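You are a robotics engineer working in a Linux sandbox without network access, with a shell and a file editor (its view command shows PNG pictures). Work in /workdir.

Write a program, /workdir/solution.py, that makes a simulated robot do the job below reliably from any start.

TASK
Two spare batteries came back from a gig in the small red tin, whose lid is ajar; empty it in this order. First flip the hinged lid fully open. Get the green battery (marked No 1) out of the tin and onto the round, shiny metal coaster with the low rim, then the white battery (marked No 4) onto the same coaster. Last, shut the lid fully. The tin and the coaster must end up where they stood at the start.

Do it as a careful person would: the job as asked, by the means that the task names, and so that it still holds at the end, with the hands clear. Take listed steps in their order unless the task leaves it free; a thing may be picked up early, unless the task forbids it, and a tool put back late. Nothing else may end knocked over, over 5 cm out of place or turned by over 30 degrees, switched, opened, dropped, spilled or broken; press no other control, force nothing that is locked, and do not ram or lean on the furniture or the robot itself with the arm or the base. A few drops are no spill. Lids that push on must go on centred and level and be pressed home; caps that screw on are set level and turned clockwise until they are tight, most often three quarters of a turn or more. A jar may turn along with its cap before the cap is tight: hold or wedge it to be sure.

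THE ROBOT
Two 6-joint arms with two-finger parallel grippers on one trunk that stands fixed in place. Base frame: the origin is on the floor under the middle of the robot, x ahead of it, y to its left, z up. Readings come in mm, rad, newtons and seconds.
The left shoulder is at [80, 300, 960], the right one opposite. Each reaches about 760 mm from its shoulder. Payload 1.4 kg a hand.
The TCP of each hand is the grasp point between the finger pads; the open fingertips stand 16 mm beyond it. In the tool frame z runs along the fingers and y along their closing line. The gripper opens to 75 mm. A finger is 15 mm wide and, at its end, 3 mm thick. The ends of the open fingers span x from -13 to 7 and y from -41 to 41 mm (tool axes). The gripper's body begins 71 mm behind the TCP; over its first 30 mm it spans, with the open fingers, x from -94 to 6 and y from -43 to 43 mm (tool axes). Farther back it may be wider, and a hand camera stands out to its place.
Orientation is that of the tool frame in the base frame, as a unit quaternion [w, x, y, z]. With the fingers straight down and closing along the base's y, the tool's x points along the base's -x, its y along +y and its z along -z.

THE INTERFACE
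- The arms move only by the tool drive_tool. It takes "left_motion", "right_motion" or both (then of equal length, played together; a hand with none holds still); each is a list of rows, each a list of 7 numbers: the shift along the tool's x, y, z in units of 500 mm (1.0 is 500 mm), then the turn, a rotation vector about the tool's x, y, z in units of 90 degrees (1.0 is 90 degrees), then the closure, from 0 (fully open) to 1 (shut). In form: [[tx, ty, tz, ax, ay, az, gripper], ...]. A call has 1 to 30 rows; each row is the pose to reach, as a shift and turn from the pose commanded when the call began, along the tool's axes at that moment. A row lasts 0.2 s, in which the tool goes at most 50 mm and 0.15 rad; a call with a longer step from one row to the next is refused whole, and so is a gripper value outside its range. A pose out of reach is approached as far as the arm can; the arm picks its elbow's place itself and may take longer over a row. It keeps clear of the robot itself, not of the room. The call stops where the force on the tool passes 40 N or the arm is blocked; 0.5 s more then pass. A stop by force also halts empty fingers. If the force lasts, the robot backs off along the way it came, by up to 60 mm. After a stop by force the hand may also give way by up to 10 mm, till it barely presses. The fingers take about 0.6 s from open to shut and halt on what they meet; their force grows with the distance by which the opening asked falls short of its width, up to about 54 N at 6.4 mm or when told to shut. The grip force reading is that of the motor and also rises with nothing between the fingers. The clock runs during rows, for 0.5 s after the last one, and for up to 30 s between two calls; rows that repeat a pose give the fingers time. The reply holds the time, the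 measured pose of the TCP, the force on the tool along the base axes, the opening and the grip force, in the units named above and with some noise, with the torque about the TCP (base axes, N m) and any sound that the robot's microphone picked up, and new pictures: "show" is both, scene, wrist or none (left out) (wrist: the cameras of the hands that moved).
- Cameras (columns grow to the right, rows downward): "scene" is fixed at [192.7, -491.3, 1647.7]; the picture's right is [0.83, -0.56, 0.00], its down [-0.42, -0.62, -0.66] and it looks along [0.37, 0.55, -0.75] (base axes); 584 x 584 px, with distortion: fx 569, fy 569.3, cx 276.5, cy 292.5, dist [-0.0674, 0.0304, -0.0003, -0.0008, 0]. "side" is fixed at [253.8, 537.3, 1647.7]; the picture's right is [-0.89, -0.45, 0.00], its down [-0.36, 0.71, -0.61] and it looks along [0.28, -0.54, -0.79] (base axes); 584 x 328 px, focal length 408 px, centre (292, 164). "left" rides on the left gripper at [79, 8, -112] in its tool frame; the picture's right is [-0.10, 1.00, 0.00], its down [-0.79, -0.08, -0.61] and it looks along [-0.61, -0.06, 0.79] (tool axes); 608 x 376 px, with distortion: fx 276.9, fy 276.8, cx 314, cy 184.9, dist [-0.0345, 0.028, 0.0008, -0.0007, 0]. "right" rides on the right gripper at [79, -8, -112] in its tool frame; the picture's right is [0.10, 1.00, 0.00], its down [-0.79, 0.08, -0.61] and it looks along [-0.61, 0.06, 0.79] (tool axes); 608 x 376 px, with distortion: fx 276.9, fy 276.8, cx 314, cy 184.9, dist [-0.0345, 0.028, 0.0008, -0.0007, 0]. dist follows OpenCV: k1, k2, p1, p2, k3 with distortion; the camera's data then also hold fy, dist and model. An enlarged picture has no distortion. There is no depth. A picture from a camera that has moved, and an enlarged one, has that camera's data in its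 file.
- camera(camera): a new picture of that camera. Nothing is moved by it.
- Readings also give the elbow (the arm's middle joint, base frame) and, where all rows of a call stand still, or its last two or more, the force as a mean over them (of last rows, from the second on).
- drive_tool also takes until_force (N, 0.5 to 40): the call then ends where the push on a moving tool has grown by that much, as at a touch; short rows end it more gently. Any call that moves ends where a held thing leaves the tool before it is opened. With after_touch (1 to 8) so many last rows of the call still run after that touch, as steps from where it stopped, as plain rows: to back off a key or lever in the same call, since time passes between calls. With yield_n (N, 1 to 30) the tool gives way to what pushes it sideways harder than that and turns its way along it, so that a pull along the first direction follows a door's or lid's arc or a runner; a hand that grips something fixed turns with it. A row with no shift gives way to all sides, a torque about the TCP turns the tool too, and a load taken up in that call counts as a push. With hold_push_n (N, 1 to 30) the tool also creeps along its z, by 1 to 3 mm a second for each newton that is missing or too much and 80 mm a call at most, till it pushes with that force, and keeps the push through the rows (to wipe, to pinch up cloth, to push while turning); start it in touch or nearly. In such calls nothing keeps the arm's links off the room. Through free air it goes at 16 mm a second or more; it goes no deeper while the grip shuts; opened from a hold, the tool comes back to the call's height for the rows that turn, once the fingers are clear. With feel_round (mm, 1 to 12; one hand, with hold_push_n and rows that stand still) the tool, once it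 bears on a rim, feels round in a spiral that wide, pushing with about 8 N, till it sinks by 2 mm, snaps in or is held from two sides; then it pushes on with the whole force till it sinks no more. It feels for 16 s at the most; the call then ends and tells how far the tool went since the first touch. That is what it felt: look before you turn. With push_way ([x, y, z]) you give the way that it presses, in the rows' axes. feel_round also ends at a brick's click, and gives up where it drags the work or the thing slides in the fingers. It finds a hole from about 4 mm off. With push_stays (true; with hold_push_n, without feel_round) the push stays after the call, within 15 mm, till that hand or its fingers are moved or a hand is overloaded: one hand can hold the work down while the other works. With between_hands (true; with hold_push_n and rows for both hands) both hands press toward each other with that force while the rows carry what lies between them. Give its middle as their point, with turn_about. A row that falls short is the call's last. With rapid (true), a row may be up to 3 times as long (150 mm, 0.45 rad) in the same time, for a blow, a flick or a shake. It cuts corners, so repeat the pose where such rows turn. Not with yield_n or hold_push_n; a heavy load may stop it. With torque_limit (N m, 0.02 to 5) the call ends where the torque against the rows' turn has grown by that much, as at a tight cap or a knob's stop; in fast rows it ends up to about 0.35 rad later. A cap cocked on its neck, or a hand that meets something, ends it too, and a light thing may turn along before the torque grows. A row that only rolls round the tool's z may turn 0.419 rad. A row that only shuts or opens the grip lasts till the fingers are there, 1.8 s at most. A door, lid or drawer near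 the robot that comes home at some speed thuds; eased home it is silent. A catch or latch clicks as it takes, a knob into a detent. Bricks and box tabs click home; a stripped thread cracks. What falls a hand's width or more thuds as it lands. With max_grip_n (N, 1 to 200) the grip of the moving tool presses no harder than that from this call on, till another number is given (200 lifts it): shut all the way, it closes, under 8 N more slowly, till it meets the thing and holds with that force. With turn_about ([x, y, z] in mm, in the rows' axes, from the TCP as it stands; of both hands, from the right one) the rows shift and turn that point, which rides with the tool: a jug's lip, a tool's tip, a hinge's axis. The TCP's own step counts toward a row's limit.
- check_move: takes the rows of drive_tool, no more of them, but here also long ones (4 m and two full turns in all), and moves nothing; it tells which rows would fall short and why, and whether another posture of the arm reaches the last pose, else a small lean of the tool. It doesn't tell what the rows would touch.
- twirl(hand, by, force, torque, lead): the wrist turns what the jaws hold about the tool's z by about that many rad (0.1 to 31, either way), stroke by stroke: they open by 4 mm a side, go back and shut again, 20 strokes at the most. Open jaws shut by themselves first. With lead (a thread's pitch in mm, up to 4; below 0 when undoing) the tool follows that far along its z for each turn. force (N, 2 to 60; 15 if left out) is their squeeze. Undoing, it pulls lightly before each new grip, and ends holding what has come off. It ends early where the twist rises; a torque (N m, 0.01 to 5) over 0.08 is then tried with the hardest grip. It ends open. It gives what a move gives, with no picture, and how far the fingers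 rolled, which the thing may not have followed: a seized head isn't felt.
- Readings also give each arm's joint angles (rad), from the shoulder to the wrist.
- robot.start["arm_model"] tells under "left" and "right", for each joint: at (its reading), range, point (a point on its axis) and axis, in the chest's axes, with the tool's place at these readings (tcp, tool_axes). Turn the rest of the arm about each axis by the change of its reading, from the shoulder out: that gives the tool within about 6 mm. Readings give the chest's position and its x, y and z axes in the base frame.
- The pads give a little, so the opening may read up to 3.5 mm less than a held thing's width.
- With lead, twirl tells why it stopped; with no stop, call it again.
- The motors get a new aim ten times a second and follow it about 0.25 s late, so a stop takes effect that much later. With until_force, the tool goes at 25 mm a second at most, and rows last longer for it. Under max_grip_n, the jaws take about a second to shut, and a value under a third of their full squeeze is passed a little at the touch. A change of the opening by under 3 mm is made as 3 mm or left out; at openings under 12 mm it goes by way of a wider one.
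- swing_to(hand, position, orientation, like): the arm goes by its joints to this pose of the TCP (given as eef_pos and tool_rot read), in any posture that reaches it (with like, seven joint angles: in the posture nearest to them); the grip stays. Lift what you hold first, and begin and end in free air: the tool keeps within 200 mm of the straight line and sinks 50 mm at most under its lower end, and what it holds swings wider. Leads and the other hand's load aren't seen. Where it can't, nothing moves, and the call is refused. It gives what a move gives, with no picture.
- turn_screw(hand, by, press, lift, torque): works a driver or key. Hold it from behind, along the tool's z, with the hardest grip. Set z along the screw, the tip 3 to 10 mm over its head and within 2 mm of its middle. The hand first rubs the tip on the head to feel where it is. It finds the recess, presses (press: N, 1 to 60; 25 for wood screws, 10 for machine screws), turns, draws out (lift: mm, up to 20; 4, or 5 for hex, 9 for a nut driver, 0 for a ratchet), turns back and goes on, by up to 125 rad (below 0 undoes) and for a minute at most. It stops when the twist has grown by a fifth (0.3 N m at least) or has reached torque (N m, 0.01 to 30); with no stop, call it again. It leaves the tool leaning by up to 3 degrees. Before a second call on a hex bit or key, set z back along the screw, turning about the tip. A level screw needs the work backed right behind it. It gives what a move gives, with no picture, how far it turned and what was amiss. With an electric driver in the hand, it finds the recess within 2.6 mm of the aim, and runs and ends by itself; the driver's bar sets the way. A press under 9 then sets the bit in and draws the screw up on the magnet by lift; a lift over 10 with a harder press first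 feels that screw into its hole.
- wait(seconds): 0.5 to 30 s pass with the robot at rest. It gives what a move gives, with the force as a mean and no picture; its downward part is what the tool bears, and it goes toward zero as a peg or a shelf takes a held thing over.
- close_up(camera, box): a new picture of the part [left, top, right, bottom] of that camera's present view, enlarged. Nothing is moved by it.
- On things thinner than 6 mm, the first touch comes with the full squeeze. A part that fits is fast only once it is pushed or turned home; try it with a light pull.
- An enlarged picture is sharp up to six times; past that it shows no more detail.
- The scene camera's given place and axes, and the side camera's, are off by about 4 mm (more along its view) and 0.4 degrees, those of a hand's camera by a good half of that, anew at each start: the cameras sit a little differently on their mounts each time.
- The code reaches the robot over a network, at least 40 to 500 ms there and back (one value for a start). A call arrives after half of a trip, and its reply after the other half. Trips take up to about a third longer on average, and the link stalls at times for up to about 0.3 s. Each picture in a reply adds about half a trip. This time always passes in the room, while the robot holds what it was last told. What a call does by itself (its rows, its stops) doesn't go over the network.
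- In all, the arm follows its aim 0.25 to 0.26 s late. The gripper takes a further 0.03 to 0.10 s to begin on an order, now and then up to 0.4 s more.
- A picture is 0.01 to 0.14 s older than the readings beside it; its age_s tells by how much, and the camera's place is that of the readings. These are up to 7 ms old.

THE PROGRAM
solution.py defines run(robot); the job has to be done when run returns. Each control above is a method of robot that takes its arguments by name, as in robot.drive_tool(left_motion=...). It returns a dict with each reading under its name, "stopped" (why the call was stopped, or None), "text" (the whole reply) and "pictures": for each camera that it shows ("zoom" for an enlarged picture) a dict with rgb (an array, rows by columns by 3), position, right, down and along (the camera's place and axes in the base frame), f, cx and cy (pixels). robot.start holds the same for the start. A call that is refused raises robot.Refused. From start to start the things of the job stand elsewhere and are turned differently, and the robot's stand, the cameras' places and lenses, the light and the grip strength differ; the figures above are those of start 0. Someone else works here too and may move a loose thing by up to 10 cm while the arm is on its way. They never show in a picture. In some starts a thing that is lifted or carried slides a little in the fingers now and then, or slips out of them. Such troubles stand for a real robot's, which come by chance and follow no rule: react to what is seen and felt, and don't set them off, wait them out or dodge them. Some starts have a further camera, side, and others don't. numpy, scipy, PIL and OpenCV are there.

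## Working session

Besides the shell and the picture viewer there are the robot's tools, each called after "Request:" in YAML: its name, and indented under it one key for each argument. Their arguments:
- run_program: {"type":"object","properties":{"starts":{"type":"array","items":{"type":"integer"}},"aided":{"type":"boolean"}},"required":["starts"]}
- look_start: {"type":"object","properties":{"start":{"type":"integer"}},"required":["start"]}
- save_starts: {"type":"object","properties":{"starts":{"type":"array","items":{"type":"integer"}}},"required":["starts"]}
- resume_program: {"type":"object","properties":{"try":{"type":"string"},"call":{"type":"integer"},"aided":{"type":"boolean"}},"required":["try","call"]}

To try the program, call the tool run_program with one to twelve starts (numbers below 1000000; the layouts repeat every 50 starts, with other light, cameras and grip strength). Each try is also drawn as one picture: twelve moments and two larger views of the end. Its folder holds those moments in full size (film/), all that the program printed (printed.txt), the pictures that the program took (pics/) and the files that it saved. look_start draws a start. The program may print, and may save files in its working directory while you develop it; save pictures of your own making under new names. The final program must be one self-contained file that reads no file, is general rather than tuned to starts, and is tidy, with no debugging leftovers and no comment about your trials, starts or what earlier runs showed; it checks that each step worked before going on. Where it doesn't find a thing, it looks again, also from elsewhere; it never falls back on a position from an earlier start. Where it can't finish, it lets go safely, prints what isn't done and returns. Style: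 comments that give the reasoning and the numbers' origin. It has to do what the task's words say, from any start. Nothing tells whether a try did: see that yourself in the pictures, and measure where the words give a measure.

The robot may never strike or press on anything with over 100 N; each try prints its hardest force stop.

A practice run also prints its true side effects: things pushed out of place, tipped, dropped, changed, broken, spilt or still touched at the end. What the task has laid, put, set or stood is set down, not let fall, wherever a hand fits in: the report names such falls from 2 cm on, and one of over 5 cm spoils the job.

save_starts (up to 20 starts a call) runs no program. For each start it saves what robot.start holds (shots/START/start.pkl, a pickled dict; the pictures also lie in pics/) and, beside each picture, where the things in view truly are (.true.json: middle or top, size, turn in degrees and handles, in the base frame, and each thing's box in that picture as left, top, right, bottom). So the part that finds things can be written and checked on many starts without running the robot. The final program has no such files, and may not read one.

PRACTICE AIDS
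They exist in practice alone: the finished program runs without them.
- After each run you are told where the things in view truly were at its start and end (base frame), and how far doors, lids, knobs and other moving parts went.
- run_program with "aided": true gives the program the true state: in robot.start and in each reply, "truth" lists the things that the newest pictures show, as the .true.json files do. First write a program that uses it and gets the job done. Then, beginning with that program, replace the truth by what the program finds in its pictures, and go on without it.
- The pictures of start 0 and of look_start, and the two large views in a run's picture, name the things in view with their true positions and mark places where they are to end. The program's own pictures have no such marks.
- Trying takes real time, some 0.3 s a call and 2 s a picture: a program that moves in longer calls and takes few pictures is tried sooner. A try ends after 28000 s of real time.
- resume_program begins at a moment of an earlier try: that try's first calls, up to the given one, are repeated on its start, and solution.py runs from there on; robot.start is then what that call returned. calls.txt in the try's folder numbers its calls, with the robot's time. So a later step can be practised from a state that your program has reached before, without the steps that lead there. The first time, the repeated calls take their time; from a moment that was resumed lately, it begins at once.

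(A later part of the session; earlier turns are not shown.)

Request:
run_program:
  starts: [900,901,902,903,904,905,906,907,908,909,910,911]
  aided: false

```text
start 900: the program ran to its end; ended at 490 s after 239 calls; force stops 0; side effects: none; picture: runs/080_start900/film.png
truly, at the start (base frame, mm): pick tin lid middle [621.0, 101.0, 971.0], turned to 29.6 degrees (shut 0.0, open 115.0); rechargeable battery middle [608.0, 110.0, 942.0], turned -90.0 degrees; metal coaster middle [734.0, -16.0, 937.0], turned 169.0 degrees; rechargeable battery middle [633.0, 90.0, 942.0], turned -90.0 degrees; mouse pad middle [685.0, -301.0, 934.0], turned -90.0 degrees; pick tin middle [620.0, 100.0, 943.0], turned -40.0 degrees; desk mat middle [682.0, 113.0, 931.0], turned -90.0 degrees; mouse middle [750.0, -423.0, 958.0], turned -90.0 degrees; keyboard middle [670.0, 570.0, 941.0], turned -90.0 degrees; left mouse key middle [786.0, -418.0, 967.0], slid to -0.0 (shut 0.0, open 1.0); scroll wheel middle [786.0, -430.0, 965.0], turned to -0.0 degrees (shut 0.0, open 360.0); space key middle [620.0, 648.0, 946.0], slid to -0.0 (shut 0.0, open 2.0); right mouse key middle [786.0, -442.0, 964.0], slid to -0.0 (shut 0.0, open 1.0)
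truly, at the end (base frame, mm): pick tin lid middle [617.0, 97.0, 954.0], turned to -0.0 degrees (shut 0.0, open 115.0); rechargeable battery middle [730.0, -31.0, 948.0], turned -51.0 degrees; metal coaster middle [734.0, -16.0, 937.0], turned 169.0 degrees; rechargeable battery middle [716.0, 0.0, 948.0], turned -67.0 degrees; clear key middle [620.0, 369.0, 946.0], slid to -0.0 (shut 0.0, open 2.0); keypad enter key middle [640.0, 369.0, 947.0], slid to -0.0 (shut 0.0, open 2.0); keypad zero key middle [620.0, 416.0, 946.0], slid to -0.0 (shut 0.0, open 2.0); keypad three key middle [640.0, 388.0, 947.0], slid to -0.0 (shut 0.0, open 2.0); right arrow key middle [620.0, 449.0, 946.0], slid to -0.0 (shut 0.0, open 2.0); keypad equals key middle [661.0, 369.0, 948.0], slid to -0.0 (shut 0.0, open 2.0); keypad one key middle [640.0, 425.0, 947.0], slid to -0.0 (shut 0.0, open 2.0); keypad six key middle [661.0, 388.0, 948.0], slid to -0.0 (shut 0.0, open 2.0); down arrow key middle [620.0, 468.0, 946.0], slid to -0.0 (shut 0.0, open 2.0); keypad plus key middle [682.0, 369.0, 950.0], slid to -0.0 (shut 0.0, open 2.0); mouse pad middle [685.0, -301.0, 934.0], turned -90.0 degrees; left arrow key middle [620.0, 486.0, 946.0], slid to -0.0 (shut 0.0, open 2.0)
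truly, parts that move: pick tin lid turns from 0 (shut) to 115 (open) degrees: 29.6 at the start, -0 to 115 on the way, -0 at the end; left mouse key slides from 0 (shut) to 1 (open) mm: -0 at the start, -0 to -0 on the way, -0 at the end; scroll wheel turns from 0 (shut) to 360 (open) degrees: -0 at the start, -0 to -0 on the way, -0 at the end; space key slides from 0 (shut) to 2 (open) mm: -0 at the start, -0 to -0 on the way, -0 at the end; right mouse key slides from 0 (shut) to 1 (open) mm: -0 at the start, -0 to -0 on the way, -0 at the end; clear key slides from 0 (shut) to 2 (open) mm: -0 at the start, -0 to -0 on the way, -0 at the end; keypad enter key slides from 0 (shut) to 2 (open) mm: -0 at the start, -0 to -0 on the way, -0 at the end; keypad zero key slides from 0 (shut) to 2 (open) mm: -0 at the start, -0 to -0 on the way, -0 at the end
Done: find the tin and the coaster
Done: open the lid
Trying again: the fingers closed to 0 mm instead of on the green battery
Done: lay the green battery on the coaster
Done: lay the white battery on the coaster
Done: shut the lid
Done: see that both batteries still lie on the coaster

start 901: the program ran to its end; ended at 564 s after 226 calls; force stops 0; side effects: none; picture: runs/080_start901/film.png
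truly, at the start (base frame, mm): pick tin lid middle [621.0, 101.0, 971.0], turned to 29.6 degrees (shut 0.0, open 115.0); rechargeable battery middle [608.0, 110.0, 942.0], turned -90.0 degrees; metal coaster middle [777.0, -55.0, 937.0], turned -169.0 degrees; rechargeable battery middle [633.0, 90.0, 942.0], turned -90.0 degrees; clear key middle [620.0, 369.0, 946.0], slid to -0.0 (shut 0.0, open 2.0); keypad full stop key middle [620.0, 388.0, 946.0], slid to -0.0 (shut 0.0, open 2.0); keypad zero key middle [620.0, 416.0, 946.0], slid to -0.0 (shut 0.0, open 2.0); keypad enter key middle [640.0, 369.0, 947.0], slid to -0.0 (shut 0.0, open 2.0); keypad three key middle [640.0, 388.0, 947.0], slid to -0.0 (shut 0.0, open 2.0); keypad two key middle [640.0, 406.0, 947.0], slid to -0.0 (shut 0.0, open 2.0); right arrow key middle [620.0, 449.0, 946.0], slid to -0.0 (shut 0.0, open 2.0); keypad one key middle [640.0, 425.0, 947.0], slid to -0.0 (shut 0.0, open 2.0); keypad equals key middle [661.0, 369.0, 948.0], slid to -0.0 (shut 0.0, open 2.0); down arrow key middle [620.0, 468.0, 946.0], slid to -0.0 (shut 0.0, open 2.0); keypad six key middle [661.0, 388.0, 948.0], slid to -0.0 (shut 0.0, open 2.0); mouse pad middle [685.0, -301.0, 934.0], turned -90.0 degrees
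truly, at the end (base frame, mm): pick tin lid middle [616.0, 96.0, 954.0], turned to -0.0 degrees (shut 0.0, open 115.0); rechargeable battery middle [768.0, -66.0, 948.0], turned -40.0 degrees; metal coaster middle [777.0, -55.0, 937.0], turned -169.0 degrees; rechargeable battery middle [754.0, -47.0, 948.0], turned -38.0 degrees; clear key middle [620.0, 369.0, 946.0], slid to -0.0 (shut 0.0, open 2.0); keypad full stop key middle [620.0, 388.0, 946.0], slid to -0.0 (shut 0.0, open 2.0); keypad zero key middle [620.0, 416.0, 946.0], slid to -0.0 (shut 0.0, open 2.0); keypad enter key middle [640.0, 369.0, 947.0], slid to -0.0 (shut 0.0, open 2.0); keypad three key middle [640.0, 388.0, 947.0], slid to -0.0 (shut 0.0, open 2.0); keypad two key middle [640.0, 406.0, 947.0], slid to -0.0 (shut 0.0, open 2.0); right arrow key middle [620.0, 449.0, 946.0], slid to -0.0 (shut 0.0, open 2.0); keypad equals key middle [661.0, 369.0, 948.0], slid to -0.0 (shut 0.0, open 2.0); keypad one key middle [640.0, 425.0, 947.0], slid to -0.0 (shut 0.0, open 2.0); keypad six key middle [661.0, 388.0, 948.0], slid to -0.0 (shut 0.0, open 2.0); down arrow key middle [620.0, 468.0, 946.0], slid to -0.0 (shut 0.0, open 2.0); keypad five key middle [661.0, 406.0, 948.0], slid to -0.0 (shut 0.0, open 2.0)
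truly, parts that move: pick tin lid turns from 0 (shut) to 115 (open) degrees: 29.6 at the start, -0 to 113.9 on the way, -0 at the end; clear key slides from 0 (shut) to 2 (open) mm: -0 at the start, -0 to -0 on the way, -0 at the end; keypad full stop key slides from 0 (shut) to 2 (open) mm: -0 at the start, -0 to -0 on the way, -0 at the end; keypad zero key slides from 0 (shut) to 2 (open) mm: -0 at the start, -0 to -0 on the way, -0 at the end; keypad enter key slides from 0 (shut) to 2 (open) mm: -0 at the start, -0 to -0 on the way, -0 at the end; keypad three key slides from 0 (shut) to 2 (open) mm: -0 at the start, -0 to -0 on the way, -0 at the end; keypad two key slides from 0 (shut) to 2 (open) mm: -0 at the start, -0 to -0 on the way, -0 at the end; right arrow key slides from 0 (shut) to 2 (open) mm: -0 at the start, -0 to -0 on the way, -0 at the end
Done: find the tin and the coaster
Done: open the lid
Done: lay the green battery on the coaster
Done: lay the white battery on the coaster
Done: shut the lid
Done: see that both batteries still lie on the coaster

start 902: the program ran to its end; ended at 432 s after 202 calls; force stops 0; side effects: none; picture: runs/080_start902/film.png
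truly, at the start (base frame, mm): pick tin lid middle [621.0, 101.0, 971.0], turned to 29.5 degrees (shut 0.0, open 115.0); rechargeable battery middle [608.0, 110.0, 942.0], turned -90.0 degrees; metal coaster middle [760.0, -3.0, 937.0], turned 48.0 degrees; rechargeable battery middle [633.0, 89.0, 942.0], turned -90.0 degrees; clear key middle [620.0, 369.0, 946.0], slid to -0.0 (shut 0.0, open 2.0); keypad full stop key middle [620.0, 388.0, 946.0], slid to -0.0 (shut 0.0, open 2.0); keypad zero key middle [620.0, 416.0, 946.0], slid to -0.0 (shut 0.0, open 2.0); keypad enter key middle [640.0, 369.0, 947.0], slid to -0.0 (shut 0.0, open 2.0); keypad three key middle [640.0, 388.0, 947.0], slid to -0.0 (shut 0.0, open 2.0); keypad two key middle [640.0, 406.0, 947.0], slid to -0.0 (shut 0.0, open 2.0); right arrow key middle [620.0, 449.0, 946.0], slid to -0.0 (shut 0.0, open 2.0); keypad equals key middle [661.0, 369.0, 948.0], slid to -0.0 (shut 0.0, open 2.0); keypad one key middle [640.0, 425.0, 947.0], slid to -0.0 (shut 0.0, open 2.0); down arrow key middle [620.0, 468.0, 946.0], slid to -0.0 (shut 0.0, open 2.0); keypad six key middle [661.0, 388.0, 948.0], slid to -0.0 (shut 0.0, open 2.0); keypad five key middle [661.0, 406.0, 948.0], slid to -0.0 (shut 0.0, open 2.0)
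truly, at the end (base frame, mm): pick tin lid middle [618.0, 97.0, 954.0], turned to -0.0 degrees (shut 0.0, open 115.0); rechargeable battery middle [752.0, -18.0, 948.0], turned -38.0 degrees; metal coaster middle [760.0, -3.0, 937.0], turned 48.0 degrees; rechargeable battery middle [740.0, 14.0, 948.0], turned -64.0 degrees; clear key middle [620.0, 369.0, 946.0], slid to -0.0 (shut 0.0, open 2.0); keypad full stop key middle [620.0, 388.0, 946.0], slid to -0.0 (shut 0.0, open 2.0); keypad enter key middle [640.0, 369.0, 947.0], slid to -0.0 (shut 0.0, open 2.0); keypad zero key middle [620.0, 416.0, 946.0], slid to -0.0 (shut 0.0, open 2.0); keypad three key middle [640.0, 388.0, 947.0], slid to -0.0 (shut 0.0, open 2.0); keypad two key middle [640.0, 406.0, 947.0], slid to -0.0 (shut 0.0, open 2.0); keypad equals key middle [661.0, 369.0, 948.0], slid to -0.0 (shut 0.0, open 2.0); right arrow key middle [620.0, 449.0, 946.0], slid to -0.0 (shut 0.0, open 2.0); keypad one key middle [640.0, 425.0, 947.0], slid to -0.0 (shut 0.0, open 2.0); keypad six key middle [661.0, 388.0, 948.0], slid to -0.0 (shut 0.0, open 2.0); down arrow key middle [620.0, 468.0, 946.0], slid to -0.0 (shut 0.0, open 2.0); keypad five key middle [661.0, 406.0, 948.0], slid to -0.0 (shut 0.0, open 2.0)
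truly, parts that move: pick tin lid turns from 0 (shut) to 115 (open) degrees: 29.5 at the start, -0 to 114.6 on the way, -0 at the end; clear key slides from 0 (shut) to 2 (open) mm: -0 at the start, -0 to -0 on the way, -0 at the end; keypad full stop key slides from 0 (shut) to 2 (open) mm: -0 at the start, -0 to -0 on the way, -0 at the end; keypad zero key slides from 0 (shut) to 2 (open) mm: -0 at the start, -0 to -0 on the way, -0 at the end; keypad enter key slides from 0 (shut) to 2 (open) mm: -0 at the start, -0 to -0 on the way, -0 at the end; keypad three key slides from 0 (shut) to 2 (open) mm: -0 at the start, -0 to -0 on the way, -0 at the end; keypad two key slides from 0 (shut) to 2 (open) mm: -0 at the start, -0 to -0 on the way, -0 at the end; right arrow key slides from 0 (shut) to 2 (open) mm: -0 at the start, -0 to -0 on the way, -0 at the end
Done: find the tin and the coaster
Done: open the lid
Done: lay the green battery on the coaster
Done: lay the white battery on the coaster
Done: shut the lid
Done: see that both batteries still lie on the coaster

start 903: the program ran to its end; ended at 488 s after 204 calls; force stops 0; side effects: none; picture: runs/080_start903/film.png
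truly, at the start (base frame, mm): pick tin lid middle [621.0, 1.0, 971.0], turned to 29.6 degrees (shut 0.0, open 115.0); rechargeable battery middle [608.0, 10.0, 942.0], turned -90.0 degrees; metal coaster middle [745.0, -70.0, 937.0], turned 71.0 degrees; rechargeable battery middle [633.0, -10.0, 942.0], turned -90.0 degrees; keypad full stop key middle [620.0, 288.0, 946.0], slid to -0.0 (shut 0.0, open 2.0); keypad zero key middle [620.0, 316.0, 946.0], slid to -0.0 (shut 0.0, open 2.0); clear key middle [620.0, 269.0, 946.0], slid to -0.0 (shut 0.0, open 2.0); right arrow key middle [620.0, 349.0, 946.0], slid to -0.0 (shut 0.0, open 2.0); down arrow key middle [620.0, 368.0, 946.0], slid to -0.0 (shut 0.0, open 2.0); left arrow key middle [620.0, 386.0, 946.0], slid to -0.0 (shut 0.0, open 2.0); keypad three key middle [640.0, 288.0, 947.0], slid to -0.0 (shut 0.0, open 2.0); keypad two key middle [640.0, 306.0, 947.0], slid to -0.0 (shut 0.0, open 2.0); keypad enter key middle [640.0, 269.0, 947.0], slid to -0.0 (shut 0.0, open 2.0); keypad one key middle [640.0, 325.0, 947.0], slid to -0.0 (shut 0.0, open 2.0); right control key middle [620.0, 416.0, 946.0], slid to -0.0 (shut 0.0, open 2.0); up arrow key middle [640.0, 368.0, 947.0], slid to -0.0 (shut 0.0, open 2.0)
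truly, at the end (base frame, mm): pick tin lid middle [617.0, -3.0, 954.0], turned to -0.0 degrees (shut 0.0, open 115.0); rechargeable battery middle [741.0, -84.0, 948.0], turned -57.0 degrees; metal coaster middle [748.0, -68.0, 937.0], turned 72.0 degrees; rechargeable battery middle [727.0, -53.0, 948.0], turned -47.0 degrees; keypad full stop key middle [620.0, 288.0, 946.0], slid to -0.0 (shut 0.0, open 2.0); keypad zero key middle [620.0, 316.0, 946.0], slid to -0.0 (shut 0.0, open 2.0); clear key middle [620.0, 269.0, 946.0], slid to -0.0 (shut 0.0, open 2.0); right arrow key middle [620.0, 349.0, 946.0], slid to -0.0 (shut 0.0, open 2.0); down arrow key middle [620.0, 368.0, 946.0], slid to -0.0 (shut 0.0, open 2.0); left arrow key middle [620.0, 386.0, 946.0], slid to -0.0 (shut 0.0, open 2.0); keypad three key middle [640.0, 288.0, 947.0], slid to -0.0 (shut 0.0, open 2.0); keypad two key middle [640.0, 306.0, 947.0], slid to -0.0 (shut 0.0, open 2.0); keypad enter key middle [640.0, 269.0, 947.0], slid to -0.0 (shut 0.0, open 2.0); keypad one key middle [640.0, 325.0, 947.0], slid to -0.0 (shut 0.0, open 2.0); up arrow key middle [640.0, 368.0, 947.0], slid to -0.0 (shut 0.0, open 2.0); right control key middle [620.0, 416.0, 946.0], slid to -0.0 (shut 0.0, open 2.0)
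truly, parts that move: pick tin lid turns from 0 (shut) to 115 (open) degrees: 29.6 at the start, -0 to 115 on the way, -0 at the end; keypad full stop key slides from 0 (shut) to 2 (open) mm: -0 at the start, -0 to -0 on the way, -0 at the end; keypad zero key slides from 0 (shut) to 2 (open) mm: -0 at the start, -0 to -0 on the way, -0 at the end; clear key slides from 0 (shut) to 2 (open) mm: -0 at the start, -0 to -0 on the way, -0 at the end; right arrow key slides from 0 (shut) to 2 (open) mm: -0 at the start, -0 to -0 on the way, -0 at the end; down arrow key slides from 0 (shut) to 2 (open) mm: -0 at the start, -0 to -0 on the way, -0 at the end; left arrow key slides from 0 (shut) to 2 (open) mm: -0 at the start, -0 to -0 on the way, -0 at the end; keypad three key slides from 0 (shut) to 2 (open) mm: -0 at the start, -0 to -0 on the way, -0 at the end
Done: find the tin and the coaster
Done: open the lid
Done: lay the green battery on the coaster
Done: lay the white battery on the coaster
Done: shut the lid
Done: see that both batteries still lie on the coaster

start 904: the program ran to its end; ended at 319 s after 127 calls; force stops 0; side effects: none; picture: runs/080_start904/film.png
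truly, at the start (base frame, mm): pick tin lid middle [571.0, 51.0, 971.0], turned to 29.6 degrees (shut 0.0, open 115.0); rechargeable battery middle [558.0, 60.0, 942.0], turned -90.0 degrees; metal coaster middle [488.0, -80.0, 937.0], turned 70.0 degrees; rechargeable battery middle [583.0, 40.0, 942.0], turned -90.0 degrees; clear key middle [570.0, 319.0, 946.0], slid to -0.0 (shut 0.0, open 2.0); keypad full stop key middle [570.0, 338.0, 946.0], slid to -0.0 (shut 0.0, open 2.0); keypad zero key middle [570.0, 366.0, 946.0], slid to -0.0 (shut 0.0, open 2.0); right arrow key middle [570.0, 399.0, 946.0], slid to -0.0 (shut 0.0, open 2.0); keypad enter key middle [590.0, 319.0, 947.0], slid to -0.0 (shut 0.0, open 2.0); keypad three key middle [590.0, 338.0, 947.0], slid to -0.0 (shut 0.0, open 2.0); down arrow key middle [570.0, 418.0, 946.0], slid to -0.0 (shut 0.0, open 2.0); keypad two key middle [590.0, 356.0, 947.0], slid to -0.0 (shut 0.0, open 2.0); keypad one key middle [590.0, 375.0, 947.0], slid to -0.0 (shut 0.0, open 2.0); left arrow key middle [570.0, 436.0, 946.0], slid to -0.0 (shut 0.0, open 2.0); keypad equals key middle [611.0, 319.0, 948.0], slid to -0.0 (shut 0.0, open 2.0); keypad six key middle [611.0, 338.0, 948.0], slid to -0.0 (shut 0.0, open 2.0)
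truly, at the end (base frame, mm): pick tin lid middle [568.0, 47.0, 954.0], turned to -0.0 degrees (shut 0.0, open 115.0); rechargeable battery middle [479.0, -91.0, 948.0], turned -132.0 degrees; metal coaster middle [488.0, -80.0, 937.0], turned 70.0 degrees; rechargeable battery middle [496.0, -69.0, 948.0], turned -131.0 degrees; clear key middle [570.0, 319.0, 946.0], slid to -0.0 (shut 0.0, open 2.0); keypad full stop key middle [570.0, 338.0, 946.0], slid to -0.0 (shut 0.0, open 2.0); keypad zero key middle [570.0, 366.0, 946.0], slid to -0.0 (shut 0.0, open 2.0); keypad enter key middle [590.0, 319.0, 947.0], slid to -0.0 (shut 0.0, open 2.0); right arrow key middle [570.0, 399.0, 946.0], slid to -0.0 (shut 0.0, open 2.0); keypad three key middle [590.0, 338.0, 947.0], slid to -0.0 (shut 0.0, open 2.0); keypad two key middle [590.0, 356.0, 947.0], slid to -0.0 (shut 0.0, open 2.0); down arrow key middle [570.0, 418.0, 946.0], slid to -0.0 (shut 0.0, open 2.0); keypad one key middle [590.0, 375.0, 947.0], slid to -0.0 (shut 0.0, open 2.0); left arrow key middle [570.0, 436.0, 946.0], slid to -0.0 (shut 0.0, open 2.0); keypad equals key middle [611.0, 319.0, 948.0], slid to -0.0 (shut 0.0, open 2.0); keypad six key middle [611.0, 338.0, 948.0], slid to -0.0 (shut 0.0, open 2.0)
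truly, parts that move: pick tin lid turns from 0 (shut) to 115 (open) degrees: 29.6 at the start, -0 to 114.8 on the way, -0 at the end; clear key slides from 0 (shut) to 2 (open) mm: -0 at the start, -0 to -0 on the way, -0 at the end; keypad full stop key slides from 0 (shut) to 2 (open) mm: -0 at the start, -0 to -0 on the way, -0 at the end; keypad zero key slides from 0 (shut) to 2 (open) mm: -0 at the start, -0 to -0 on the way, -0 at the end; right arrow key slides from 0 (shut) to 2 (open) mm: -0 at the start, -0 to -0 on the way, -0 at the end; keypad enter key slides from 0 (shut) to 2 (open) mm: -0 at the start, -0 to -0 on the way, -0 at the end; keypad three key slides from 0 (shut) to 2 (open) mm: -0 at the start, -0 to -0 on the way, -0 at the end; down arrow key slides from 0 (shut) to 2 (open) mm: -0 at the start, -0 to -0 on the way, -0 at the end
Done: find the tin and the coaster
Done: open the lid
Done: lay the green battery on the coaster
Done: lay the white battery on the coaster
Done: shut the lid
Done: see that both batteries still lie on the coaster

start 905: the program ran to its end; ended at 270 s after 122 calls; force stops 0; side effects: none; picture: runs/080_start905/film.png
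truly, at the start (base frame, mm): pick tin lid middle [521.0, 101.0, 971.0], turned to 29.6 degrees (shut 0.0, open 115.0); rechargeable battery middle [508.0, 110.0, 942.0], turned -90.0 degrees; metal coaster middle [575.0, -51.0, 937.0], turned -146.0 degrees; rechargeable battery middle [533.0, 90.0, 942.0], turned -90.0 degrees; desk up key middle [382.0, -546.0, 887.0], slid to -0.0 (shut 0.0, open 2.0); desk down key middle [382.0, -572.0, 887.0], slid to -0.0 (shut 0.0, open 2.0); clear key middle [520.0, 369.0, 946.0], slid to -0.0 (shut 0.0, open 2.0); keypad full stop key middle [520.0, 388.0, 946.0], slid to -0.0 (shut 0.0, open 2.0); sit key middle [382.0, -598.0, 887.0], slid to -0.0 (shut 0.0, open 2.0); keypad zero key middle [520.0, 416.0, 946.0], slid to -0.0 (shut 0.0, open 2.0); right arrow key middle [520.0, 449.0, 946.0], slid to -0.0 (shut 0.0, open 2.0); down arrow key middle [520.0, 468.0, 946.0], slid to -0.0 (shut 0.0, open 2.0); keypad enter key middle [540.0, 369.0, 947.0], slid to -0.0 (shut 0.0, open 2.0); keypad three key middle [540.0, 388.0, 947.0], slid to -0.0 (shut 0.0, open 2.0); keypad two key middle [540.0, 406.0, 947.0], slid to -0.0 (shut 0.0, open 2.0); left arrow key middle [520.0, 486.0, 946.0], slid to -0.0 (shut 0.0, open 2.0)
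truly, at the end (base frame, mm): pick tin lid middle [516.0, 97.0, 954.0], turned to -0.0 degrees (shut 0.0, open 115.0); rechargeable battery middle [563.0, -58.0, 948.0], turned -125.0 degrees; metal coaster middle [575.0, -51.0, 937.0], turned -146.0 degrees; rechargeable battery middle [582.0, -33.0, 948.0], turned -124.0 degrees; clear key middle [520.0, 369.0, 946.0], slid to -0.0 (shut 0.0, open 2.0); keypad full stop key middle [520.0, 388.0, 946.0], slid to -0.0 (shut 0.0, open 2.0); keypad zero key middle [520.0, 416.0, 946.0], slid to -0.0 (shut 0.0, open 2.0); right arrow key middle [520.0, 449.0, 946.0], slid to -0.0 (shut 0.0, open 2.0); keypad enter key middle [540.0, 369.0, 947.0], slid to -0.0 (shut 0.0, open 2.0); down arrow key middle [520.0, 468.0, 946.0], slid to -0.0 (shut 0.0, open 2.0); keypad three key middle [540.0, 388.0, 947.0], slid to -0.0 (shut 0.0, open 2.0); keypad two key middle [540.0, 406.0, 947.0], slid to -0.0 (shut 0.0, open 2.0); keypad one key middle [540.0, 425.0, 947.0], slid to -0.0 (shut 0.0, open 2.0); desk up key middle [382.0, -546.0, 887.0], slid to -0.0 (shut 0.0, open 2.0); left arrow key middle [520.0, 486.0, 946.0], slid to -0.0 (shut 0.0, open 2.0); up arrow key middle [540.0, 468.0, 947.0], slid to -0.0 (shut 0.0, open 2.0)
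truly, parts that move: pick tin lid turns from 0 (shut) to 115 (open) degrees: 29.6 at the start, -0 to 115 on the way, -0 at the end; desk up key slides from 0 (shut) to 2 (open) mm: -0 at the start, -0 to -0 on the way, -0 at the end; desk down key slides from 0 (shut) to 2 (open) mm: -0 at the start, -0 to -0 on the way, -0 at the end; clear key slides from 0 (shut) to 2 (open) mm: -0 at the start, -0 to -0 on the way, -0 at the end; keypad full stop key slides from 0 (shut) to 2 (open) mm: -0 at the start, -0 to -0 on the way, -0 at the end; sit key slides from 0 (shut) to 2 (open) mm: -0 at the start, -0 to -0 on the way, -0 at the end; keypad zero key slides from 0 (shut) to 2 (open) mm: -0 at the start, -0 to -0 on the way, -0 at the end; right arrow key slides from 0 (shut) to 2 (open) mm: -0 at the start, -0 to -0 on the way, -0 at the end
Done: find the tin and the coaster
Done: open the lid
Done: lay the green battery on the coaster
Done: lay the white battery on the coaster
Done: shut the lid
Done: see that both batteries still lie on the coaster

start 906: the program ran to its end; ended at 280 s after 119 calls; force stops 0; side effects: none; picture: runs/080_start906/film.png
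truly, at the start (base frame, mm): pick tin lid middle [521.0, 101.0, 971.0], turned to 29.6 degrees (shut 0.0, open 115.0); rechargeable battery middle [508.0, 110.0, 942.0], turned -90.0 degrees; metal coaster middle [559.0, -34.0, 937.0], turned -99.0 degrees; rechargeable battery middle [533.0, 90.0, 942.0], turned -90.0 degrees; desk up key middle [382.0, -546.0, 887.0], slid to -0.0 (shut 0.0, open 2.0); desk down key middle [382.0, -572.0, 887.0], slid to -0.0 (shut 0.0, open 2.0); clear key middle [520.0, 369.0, 946.0], slid to -0.0 (shut 0.0, open 2.0); keypad full stop key middle [520.0, 388.0, 946.0], slid to -0.0 (shut 0.0, open 2.0); keypad zero key middle [520.0, 416.0, 946.0], slid to -0.0 (shut 0.0, open 2.0); right arrow key middle [520.0, 449.0, 946.0], slid to -0.0 (shut 0.0, open 2.0); down arrow key middle [520.0, 468.0, 946.0], slid to -0.0 (shut 0.0, open 2.0); keypad enter key middle [540.0, 369.0, 947.0], slid to -0.0 (shut 0.0, open 2.0); keypad three key middle [540.0, 388.0, 947.0], slid to -0.0 (shut 0.0, open 2.0); keypad two key middle [540.0, 406.0, 947.0], slid to -0.0 (shut 0.0, open 2.0); keypad one key middle [540.0, 425.0, 947.0], slid to -0.0 (shut 0.0, open 2.0); left arrow key middle [520.0, 486.0, 946.0], slid to -0.0 (shut 0.0, open 2.0)
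truly, at the end (base frame, mm): pick tin lid middle [517.0, 97.0, 954.0], turned to -0.0 degrees (shut 0.0, open 115.0); rechargeable battery middle [565.0, -24.0, 948.0], turned -124.0 degrees; metal coaster middle [559.0, -34.0, 937.0], turned -99.0 degrees; rechargeable battery middle [550.0, -52.0, 948.0], turned -124.0 degrees; clear key middle [520.0, 369.0, 946.0], slid to -0.0 (shut 0.0, open 2.0); keypad full stop key middle [520.0, 388.0, 946.0], slid to -0.0 (shut 0.0, open 2.0); keypad zero key middle [520.0, 416.0, 946.0], slid to -0.0 (shut 0.0, open 2.0); right arrow key middle [520.0, 449.0, 946.0], slid to -0.0 (shut 0.0, open 2.0); keypad enter key middle [540.0, 369.0, 947.0], slid to -0.0 (shut 0.0, open 2.0); keypad three key middle [540.0, 388.0, 947.0], slid to -0.0 (shut 0.0, open 2.0); down arrow key middle [520.0, 468.0, 946.0], slid to -0.0 (shut 0.0, open 2.0); keypad two key middle [540.0, 406.0, 947.0], slid to -0.0 (shut 0.0, open 2.0); keypad one key middle [540.0, 425.0, 947.0], slid to -0.0 (shut 0.0, open 2.0); left arrow key middle [520.0, 486.0, 946.0], slid to -0.0 (shut 0.0, open 2.0); desk up key middle [382.0, -546.0, 887.0], slid to -0.0 (shut 0.0, open 2.0); keypad equals key middle [561.0, 369.0, 948.0], slid to -0.0 (shut 0.0, open 2.0)
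truly, parts that move: pick tin lid turns from 0 (shut) to 115 (open) degrees: 29.6 at the start, -0 to 115 on the way, -0 at the end; desk up key slides from 0 (shut) to 2 (open) mm: -0 at the start, -0 to -0 on the way, -0 at the end; desk down key slides from 0 (shut) to 2 (open) mm: -0 at the start, -0 to -0 on the way, -0 at the end; clear key slides from 0 (shut) to 2 (open) mm: -0 at the start, -0 to -0 on the way, -0 at the end; keypad full stop key slides from 0 (shut) to 2 (open) mm: -0 at the start, -0 to -0 on the way, -0 at the end; keypad zero key slides from 0 (shut) to 2 (open) mm: -0 at the start, -0 to -0 on the way, -0 at the end; right arrow key slides from 0 (shut) to 2 (open) mm: -0 at the start, -0 to -0 on the way, -0 at the end; down arrow key slides from 0 (shut) to 2 (open) mm: -0 at the start, -0 to -0 on the way, -0 at the end
Done: find the tin and the coaster
Done: open the lid
Done: lay the green battery on the coaster
Done: lay the white battery on the coaster
Done: shut the lid
Done: see that both batteries still lie on the coaster

start 907: the program ran to its end; ended at 461 s after 233 calls; force stops 0; side effects: none; picture: runs/080_start907/film.png
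truly, at the start (base frame, mm): pick tin lid middle [621.0, 101.0, 971.0], turned to 29.6 degrees (shut 0.0, open 115.0); rechargeable battery middle [608.0, 110.0, 942.0], turned -90.0 degrees; metal coaster middle [737.0, -31.0, 937.0], turned -114.0 degrees; rechargeable battery middle [633.0, 90.0, 942.0], turned -90.0 degrees; clear key middle [620.0, 369.0, 946.0], slid to -0.0 (shut 0.0, open 2.0); keypad full stop key middle [620.0, 388.0, 946.0], slid to -0.0 (shut 0.0, open 2.0); keypad zero key middle [620.0, 416.0, 946.0], slid to -0.0 (shut 0.0, open 2.0); keypad enter key middle [640.0, 369.0, 947.0], slid to -0.0 (shut 0.0, open 2.0); keypad three key middle [640.0, 388.0, 947.0], slid to -0.0 (shut 0.0, open 2.0); keypad two key middle [640.0, 406.0, 947.0], slid to -0.0 (shut 0.0, open 2.0); right arrow key middle [620.0, 449.0, 946.0], slid to -0.0 (shut 0.0, open 2.0); keypad equals key middle [661.0, 369.0, 948.0], slid to -0.0 (shut 0.0, open 2.0); keypad one key middle [640.0, 425.0, 947.0], slid to -0.0 (shut 0.0, open 2.0); down arrow key middle [620.0, 468.0, 946.0], slid to -0.0 (shut 0.0, open 2.0); keypad six key middle [661.0, 388.0, 948.0], slid to -0.0 (shut 0.0, open 2.0); keypad five key middle [661.0, 406.0, 948.0], slid to -0.0 (shut 0.0, open 2.0)
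truly, at the end (base frame, mm): pick tin lid middle [617.0, 97.0, 954.0], turned to -0.0 degrees (shut 0.0, open 115.0); rechargeable battery middle [731.0, -46.0, 948.0], turned -59.0 degrees; metal coaster middle [737.0, -30.0, 937.0], turned -115.0 degrees; rechargeable battery middle [717.0, -20.0, 948.0], turned -53.0 degrees; clear key middle [620.0, 369.0, 946.0], slid to -0.0 (shut 0.0, open 2.0); keypad full stop key middle [620.0, 388.0, 946.0], slid to -0.0 (shut 0.0, open 2.0); keypad enter key middle [640.0, 369.0, 947.0], slid to -0.0 (shut 0.0, open 2.0); keypad zero key middle [620.0, 416.0, 946.0], slid to -0.0 (shut 0.0, open 2.0); keypad three key middle [640.0, 388.0, 947.0], slid to -0.0 (shut 0.0, open 2.0); keypad two key middle [640.0, 406.0, 947.0], slid to -0.0 (shut 0.0, open 2.0); keypad equals key middle [661.0, 369.0, 948.0], slid to -0.0 (shut 0.0, open 2.0); right arrow key middle [620.0, 449.0, 946.0], slid to -0.0 (shut 0.0, open 2.0); keypad one key middle [640.0, 425.0, 947.0], slid to -0.0 (shut 0.0, open 2.0); keypad six key middle [661.0, 388.0, 948.0], slid to -0.0 (shut 0.0, open 2.0); down arrow key middle [620.0, 468.0, 946.0], slid to -0.0 (shut 0.0, open 2.0); keypad five key middle [661.0, 406.0, 948.0], slid to -0.0 (shut 0.0, open 2.0)
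truly, parts that move: pick tin lid turns from 0 (shut) to 115 (open) degrees: 29.6 at the start, -0 to 115 on the way, -0 at the end; clear key slides from 0 (shut) to 2 (open) mm: -0 at the start, -0 to -0 on the way, -0 at the end; keypad full stop key slides from 0 (shut) to 2 (open) mm: -0 at the start, -0 to -0 on the way, -0 at the end; keypad zero key slides from 0 (shut) to 2 (open) mm: -0 at the start, -0 to -0 on the way, -0 at the end; keypad enter key slides from 0 (shut) to 2 (open) mm: -0 at the start, -0 to -0 on the way, -0 at the end; keypad three key slides from 0 (shut) to 2 (open) mm: -0 at the start, -0 to -0 on the way, -0 at the end; keypad two key slides from 0 (shut) to 2 (open) mm: -0 at the start, -0 to -0 on the way, -0 at the end; right arrow key slides from 0 (shut) to 2 (open) mm: -0 at the start, -0 to -0 on the way, -0 at the end
Done: find the tin and the coaster
Done: open the lid
Trying again: the coaster was not seen where it was expected
Done: lay the green battery on the coaster
Done: lay the white battery on the coaster
Done: shut the lid
Done: see that both batteries still lie on the coaster

start 908: the program ran to its end; ended at 273 s after 119 calls; force stops 0; side effects: none; picture: runs/080_start908/film.png
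truly, at the start (base frame, mm): pick tin lid middle [521.0, 151.0, 971.0], turned to 29.6 degrees (shut 0.0, open 115.0); rechargeable battery middle [508.0, 160.0, 942.0], turned -90.0 degrees; metal coaster middle [565.0, 0.0, 937.0], turned 89.0 degrees; rechargeable battery middle [533.0, 140.0, 942.0], turned -90.0 degrees; desk up key middle [382.0, -496.0, 887.0], slid to -0.0 (shut 0.0, open 2.0); desk down key middle [382.0, -522.0, 887.0], slid to -0.0 (shut 0.0, open 2.0); sit key middle [382.0, -548.0, 887.0], slid to -0.0 (shut 0.0, open 2.0); pick tin middle [520.0, 150.0, 943.0], turned -40.0 degrees; clear key middle [520.0, 419.0, 946.0], slid to -0.0 (shut 0.0, open 2.0); keypad full stop key middle [520.0, 438.0, 946.0], slid to -0.0 (shut 0.0, open 2.0); desk mat middle [582.0, 163.0, 931.0], turned -90.0 degrees; keypad enter key middle [540.0, 419.0, 947.0], slid to -0.0 (shut 0.0, open 2.0); keypad three key middle [540.0, 438.0, 947.0], slid to -0.0 (shut 0.0, open 2.0); keypad zero key middle [520.0, 466.0, 946.0], slid to -0.0 (shut 0.0, open 2.0); keypad equals key middle [561.0, 419.0, 948.0], slid to -0.0 (shut 0.0, open 2.0); mouse pad middle [585.0, -251.0, 934.0], turned -90.0 degrees
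truly, at the end (base frame, mm): pick tin lid middle [518.0, 147.0, 954.0], turned to -0.0 degrees (shut 0.0, open 115.0); rechargeable battery middle [557.0, -10.0, 948.0], turned -121.0 degrees; metal coaster middle [565.0, 0.0, 937.0], turned 89.0 degrees; rechargeable battery middle [574.0, 15.0, 948.0], turned -121.0 degrees; desk up key middle [382.0, -496.0, 887.0], slid to -0.0 (shut 0.0, open 2.0); desk down key middle [382.0, -522.0, 887.0], slid to -0.0 (shut 0.0, open 2.0); sit key middle [382.0, -548.0, 887.0], slid to -0.0 (shut 0.0, open 2.0); pick tin middle [520.0, 150.0, 943.0], turned -40.0 degrees; clear key middle [520.0, 419.0, 946.0], slid to -0.0 (shut 0.0, open 2.0); keypad full stop key middle [520.0, 438.0, 946.0], slid to -0.0 (shut 0.0, open 2.0); keypad enter key middle [540.0, 419.0, 947.0], slid to -0.0 (shut 0.0, open 2.0); desk mat middle [582.0, 163.0, 932.0], turned -90.0 degrees; keypad three key middle [540.0, 438.0, 947.0], slid to -0.0 (shut 0.0, open 2.0); keypad equals key middle [561.0, 419.0, 948.0], slid to -0.0 (shut 0.0, open 2.0); keypad zero key middle [520.0, 466.0, 946.0], slid to -0.0 (shut 0.0, open 2.0); keypad two key middle [540.0, 456.0, 947.0], slid to -0.0 (shut 0.0, open 2.0)
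truly, parts that move: pick tin lid turns from 0 (shut) to 115 (open) degrees: 29.6 at the start, -0 to 113.2 on the way, -0 at the end; desk up key slides from 0 (shut) to 2 (open) mm: -0 at the start, -0 to -0 on the way, -0 at the end; desk down key slides from 0 (shut) to 2 (open) mm: -0 at the start, -0 to -0 on the way, -0 at the end; sit key slides from 0 (shut) to 2 (open) mm: -0 at the start, -0 to -0 on the way, -0 at the end; clear key slides from 0 (shut) to 2 (open) mm: -0 at the start, -0 to -0 on the way, -0 at the end; keypad full stop key slides from 0 (shut) to 2 (open) mm: -0 at the start, -0 to -0 on the way, -0 at the end; keypad enter key slides from 0 (shut) to 2 (open) mm: -0 at the start, -0 to -0 on the way, -0 at the end; keypad three key slides from 0 (shut) to 2 (open) mm: -0 at the start, -0 to -0 on the way, -0 at the end
Done: find the tin and the coaster
Done: open the lid
Done: lay the green battery on the coaster
Done: lay the white battery on the coaster
Done: shut the lid
Done: see that both batteries still lie on the coaster

start 909: the program ran to its end; ended at 273 s after 123 calls; force stops 0; side effects: none; picture: runs/080_start909/film.png
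truly, at the start (base frame, mm): pick tin lid middle [571.0, 101.0, 971.0], turned to 29.6 degrees (shut 0.0, open 115.0); rechargeable battery middle [558.0, 110.0, 942.0], turned -90.0 degrees; metal coaster middle [580.0, -15.0, 937.0], turned -89.0 degrees; rechargeable battery middle [583.0, 90.0, 942.0], turned -90.0 degrees; clear key middle [570.0, 369.0, 946.0], slid to -0.0 (shut 0.0, open 2.0); keypad full stop key middle [570.0, 388.0, 946.0], slid to -0.0 (shut 0.0, open 2.0); keypad zero key middle [570.0, 416.0, 946.0], slid to -0.0 (shut 0.0, open 2.0); keypad enter key middle [590.0, 369.0, 947.0], slid to -0.0 (shut 0.0, open 2.0); keypad three key middle [590.0, 388.0, 947.0], slid to -0.0 (shut 0.0, open 2.0); right arrow key middle [570.0, 449.0, 946.0], slid to -0.0 (shut 0.0, open 2.0); keypad two key middle [590.0, 406.0, 947.0], slid to -0.0 (shut 0.0, open 2.0); keypad one key middle [590.0, 425.0, 947.0], slid to -0.0 (shut 0.0, open 2.0); down arrow key middle [570.0, 468.0, 946.0], slid to -0.0 (shut 0.0, open 2.0); keypad equals key middle [611.0, 369.0, 948.0], slid to -0.0 (shut 0.0, open 2.0); keypad six key middle [611.0, 388.0, 948.0], slid to -0.0 (shut 0.0, open 2.0); left arrow key middle [570.0, 486.0, 946.0], slid to -0.0 (shut 0.0, open 2.0)
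truly, at the end (base frame, mm): pick tin lid middle [567.0, 97.0, 954.0], turned to -0.0 degrees (shut 0.0, open 115.0); rechargeable battery middle [574.0, -25.0, 948.0], turned -121.0 degrees; metal coaster middle [580.0, -15.0, 937.0], turned -89.0 degrees; rechargeable battery middle [587.0, 0.0, 948.0], turned -122.0 degrees; clear key middle [570.0, 369.0, 946.0], slid to -0.0 (shut 0.0, open 2.0); keypad full stop key middle [570.0, 388.0, 946.0], slid to -0.0 (shut 0.0, open 2.0); keypad zero key middle [570.0, 416.0, 946.0], slid to -0.0 (shut 0.0, open 2.0); keypad enter key middle [590.0, 369.0, 947.0], slid to -0.0 (shut 0.0, open 2.0); keypad three key middle [590.0, 388.0, 947.0], slid to -0.0 (shut 0.0, open 2.0); keypad two key middle [590.0, 406.0, 947.0], slid to -0.0 (shut 0.0, open 2.0); right arrow key middle [570.0, 449.0, 946.0], slid to -0.0 (shut 0.0, open 2.0); keypad one key middle [590.0, 425.0, 947.0], slid to -0.0 (shut 0.0, open 2.0); keypad equals key middle [611.0, 369.0, 948.0], slid to -0.0 (shut 0.0, open 2.0); down arrow key middle [570.0, 468.0, 946.0], slid to -0.0 (shut 0.0, open 2.0); keypad six key middle [611.0, 388.0, 948.0], slid to -0.0 (shut 0.0, open 2.0); keypad five key middle [611.0, 406.0, 948.0], slid to -0.0 (shut 0.0, open 2.0)
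truly, parts that move: pick tin lid turns from 0 (shut) to 115 (open) degrees: 29.6 at the start, -0 to 113.4 on the way, -0 at the end; clear key slides from 0 (shut) to 2 (open) mm: -0 at the start, -0 to -0 on the way, -0 at the end; keypad full stop key slides from 0 (shut) to 2 (open) mm: -0 at the start, -0 to -0 on the way, -0 at the end; keypad zero key slides from 0 (shut) to 2 (open) mm: -0 at the start, -0 to -0 on the way, -0 at the end; keypad enter key slides from 0 (shut) to 2 (open) mm: -0 at the start, -0 to -0 on the way, -0 at the end; keypad three key slides from 0 (shut) to 2 (open) mm: -0 at the start, -0 to -0 on the way, -0 at the end; right arrow key slides from 0 (shut) to 2 (open) mm: -0 at the start, -0 to -0 on the way, -0 at the end; keypad two key slides from 0 (shut) to 2 (open) mm: -0 at the start, -0 to -0 on the way, -0 at the end
Done: find the tin and the coaster
Done: open the lid
Done: lay the green battery on the coaster
Done: lay the white battery on the coaster
Done: shut the lid
Done: see that both batteries still lie on the coaster

start 910: the program ran to its end; ended at 506 s after 230 calls; force stops 0; side effects: none; picture: runs/080_start910/film.png
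truly, at the start (base frame, mm): pick tin lid middle [621.0, 1.0, 971.0], turned to 29.6 degrees (shut 0.0, open 115.0); rechargeable battery middle [608.0, 10.0, 942.0], turned -90.0 degrees; metal coaster middle [775.0, -147.0, 937.0], turned 172.0 degrees; rechargeable battery middle [633.0, -10.0, 942.0], turned -90.0 degrees; keypad full stop key middle [620.0, 288.0, 946.0], slid to -0.0 (shut 0.0, open 2.0); keypad zero key middle [620.0, 316.0, 946.0], slid to -0.0 (shut 0.0, open 2.0); clear key middle [620.0, 269.0, 946.0], slid to -0.0 (shut 0.0, open 2.0); right arrow key middle [620.0, 349.0, 946.0], slid to -0.0 (shut 0.0, open 2.0); down arrow key middle [620.0, 368.0, 946.0], slid to -0.0 (shut 0.0, open 2.0); left arrow key middle [620.0, 386.0, 946.0], slid to -0.0 (shut 0.0, open 2.0); keypad two key middle [640.0, 306.0, 947.0], slid to -0.0 (shut 0.0, open 2.0); keypad three key middle [640.0, 288.0, 947.0], slid to -0.0 (shut 0.0, open 2.0); keypad one key middle [640.0, 325.0, 947.0], slid to -0.0 (shut 0.0, open 2.0); keypad enter key middle [640.0, 269.0, 947.0], slid to -0.0 (shut 0.0, open 2.0); right control key middle [620.0, 416.0, 946.0], slid to -0.0 (shut 0.0, open 2.0); up arrow key middle [640.0, 368.0, 947.0], slid to -0.0 (shut 0.0, open 2.0)
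truly, at the end (base frame, mm): pick tin lid middle [617.0, -3.0, 954.0], turned to -0.0 degrees (shut 0.0, open 115.0); rechargeable battery middle [766.0, -165.0, 948.0], turned 110.0 degrees; metal coaster middle [775.0, -147.0, 937.0], turned 172.0 degrees; rechargeable battery middle [761.0, -135.0, 948.0], turned -70.0 degrees; keypad full stop key middle [620.0, 288.0, 946.0], slid to -0.0 (shut 0.0, open 2.0); keypad zero key middle [620.0, 316.0, 946.0], slid to -0.0 (shut 0.0, open 2.0); clear key middle [620.0, 269.0, 946.0], slid to -0.0 (shut 0.0, open 2.0); right arrow key middle [620.0, 349.0, 946.0], slid to -0.0 (shut 0.0, open 2.0); down arrow key middle [620.0, 368.0, 946.0], slid to -0.0 (shut 0.0, open 2.0); left arrow key middle [620.0, 386.0, 946.0], slid to -0.0 (shut 0.0, open 2.0); keypad two key middle [640.0, 306.0, 947.0], slid to -0.0 (shut 0.0, open 2.0); keypad three key middle [640.0, 288.0, 947.0], slid to -0.0 (shut 0.0, open 2.0); keypad one key middle [640.0, 325.0, 947.0], slid to -0.0 (shut 0.0, open 2.0); keypad enter key middle [640.0, 269.0, 947.0], slid to -0.0 (shut 0.0, open 2.0); up arrow key middle [640.0, 368.0, 947.0], slid to -0.0 (shut 0.0, open 2.0); right control key middle [620.0, 416.0, 946.0], slid to -0.0 (shut 0.0, open 2.0)
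truly, parts that move: pick tin lid turns from 0 (shut) to 115 (open) degrees: 29.6 at the start, -0 to 115 on the way, -0 at the end; keypad full stop key slides from 0 (shut) to 2 (open) mm: -0 at the start, -0 to -0 on the way, -0 at the end; keypad zero key slides from 0 (shut) to 2 (open) mm: -0 at the start, -0 to -0 on the way, -0 at the end; clear key slides from 0 (shut) to 2 (open) mm: -0 at the start, -0 to -0 on the way, -0 at the end; right arrow key slides from 0 (shut) to 2 (open) mm: -0 at the start, -0 to -0 on the way, -0 at the end; down arrow key slides from 0 (shut) to 2 (open) mm: -0 at the start, -0 to -0 on the way, -0 at the end; left arrow key slides from 0 (shut) to 2 (open) mm: -0 at the start, -0 to -0 on the way, -0 at the end; keypad two key slides from 0 (shut) to 2 (open) mm: -0 at the start, -0 to -0 on the way, -0 at the end
Done: find the tin and the coaster
Done: open the lid
Trying again: the fingers closed to 0 mm instead of on the green battery
Done: lay the green battery on the coaster
Done: lay the white battery on the coaster
Done: shut the lid
Done: see that both batteries still lie on the coaster

start 911: the program ran to its end; ended at 512 s after 212 calls; force stops 0; side effects: none; picture: runs/080_start911/film.png
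truly, at the start (base frame, mm): pick tin lid middle [571.0, 101.0, 971.0], turned to 29.6 degrees (shut 0.0, open 115.0); rechargeable battery middle [558.0, 110.0, 942.0], turned -90.0 degrees; metal coaster middle [681.0, -46.0, 937.0], turned -166.0 degrees; clear key middle [570.0, 369.0, 946.0], slid to -0.0 (shut 0.0, open 2.0); keypad full stop key middle [570.0, 388.0, 946.0], slid to -0.0 (shut 0.0, open 2.0); keypad zero key middle [570.0, 416.0, 946.0], slid to -0.0 (shut 0.0, open 2.0); keypad enter key middle [590.0, 369.0, 947.0], slid to -0.0 (shut 0.0, open 2.0); keypad three key middle [590.0, 388.0, 947.0], slid to -0.0 (shut 0.0, open 2.0); right arrow key middle [570.0, 449.0, 946.0], slid to -0.0 (shut 0.0, open 2.0); keypad two key middle [590.0, 406.0, 947.0], slid to -0.0 (shut 0.0, open 2.0); keypad one key middle [590.0, 425.0, 947.0], slid to -0.0 (shut 0.0, open 2.0); down arrow key middle [570.0, 468.0, 946.0], slid to -0.0 (shut 0.0, open 2.0); keypad equals key middle [611.0, 369.0, 948.0], slid to -0.0 (shut 0.0, open 2.0); keypad six key middle [611.0, 388.0, 948.0], slid to -0.0 (shut 0.0, open 2.0); left arrow key middle [570.0, 486.0, 946.0], slid to -0.0 (shut 0.0, open 2.0); keypad five key middle [611.0, 406.0, 948.0], slid to -0.0 (shut 0.0, open 2.0)
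truly, at the end (base frame, mm): pick tin lid middle [567.0, 98.0, 954.0], turned to -0.0 degrees (shut 0.0, open 115.0); rechargeable battery middle [682.0, -61.0, 948.0], turned -68.0 degrees; metal coaster middle [681.0, -46.0, 937.0], turned -166.0 degrees; rechargeable battery middle [670.0, -36.0, 948.0], turned -68.0 degrees; clear key middle [570.0, 369.0, 946.0], slid to -0.0 (shut 0.0, open 2.0); keypad full stop key middle [570.0, 388.0, 946.0], slid to -0.0 (shut 0.0, open 2.0); keypad zero key middle [570.0, 416.0, 946.0], slid to -0.0 (shut 0.0, open 2.0); keypad enter key middle [590.0, 369.0, 947.0], slid to -0.0 (shut 0.0, open 2.0); keypad three key middle [590.0, 388.0, 947.0], slid to -0.0 (shut 0.0, open 2.0); keypad two key middle [590.0, 406.0, 947.0], slid to -0.0 (shut 0.0, open 2.0); right arrow key middle [570.0, 449.0, 946.0], slid to -0.0 (shut 0.0, open 2.0); keypad equals key middle [611.0, 369.0, 948.0], slid to -0.0 (shut 0.0, open 2.0); keypad one key middle [590.0, 425.0, 947.0], slid to -0.0 (shut 0.0, open 2.0); desk up key middle [432.0, -546.0, 887.0], slid to -0.0 (shut 0.0, open 2.0); keypad six key middle [611.0, 388.0, 948.0], slid to -0.0 (shut 0.0, open 2.0); down arrow key middle [570.0, 468.0, 946.0], slid to -0.0 (shut 0.0, open 2.0)
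truly, parts that move: pick tin lid turns from 0 (shut) to 115 (open) degrees: 29.6 at the start, -0 to 115 on the way, -0 at the end; clear key slides from 0 (shut) to 2 (open) mm: -0 at the start, -0 to -0 on the way, -0 at the end; keypad full stop key slides from 0 (shut) to 2 (open) mm: -0 at the start, -0 to -0 on the way, -0 at the end; keypad zero key slides from 0 (shut) to 2 (open) mm: -0 at the start, -0 to -0 on the way, -0 at the end; keypad enter key slides from 0 (shut) to 2 (open) mm: -0 at the start, -0 to -0 on the way, -0 at the end; keypad three key slides from 0 (shut) to 2 (open) mm: -0 at the start, -0 to -0 on the way, -0 at the end; right arrow key slides from 0 (shut) to 2 (open) mm: -0 at the start, -0 to -0 on the way, -0 at the end; keypad two key slides from 0 (shut) to 2 (open) mm: -0 at the start, -0 to -0 on the way, -0 at the end
Done: find the tin and the coaster
Done: open the lid
Trying again: the fingers closed to 0 mm instead of on the green battery
Done: lay the green battery on the coaster
Done: lay the white battery on the coaster
Done: shut the lid
Done: see that both batteries still lie on the coaster
```

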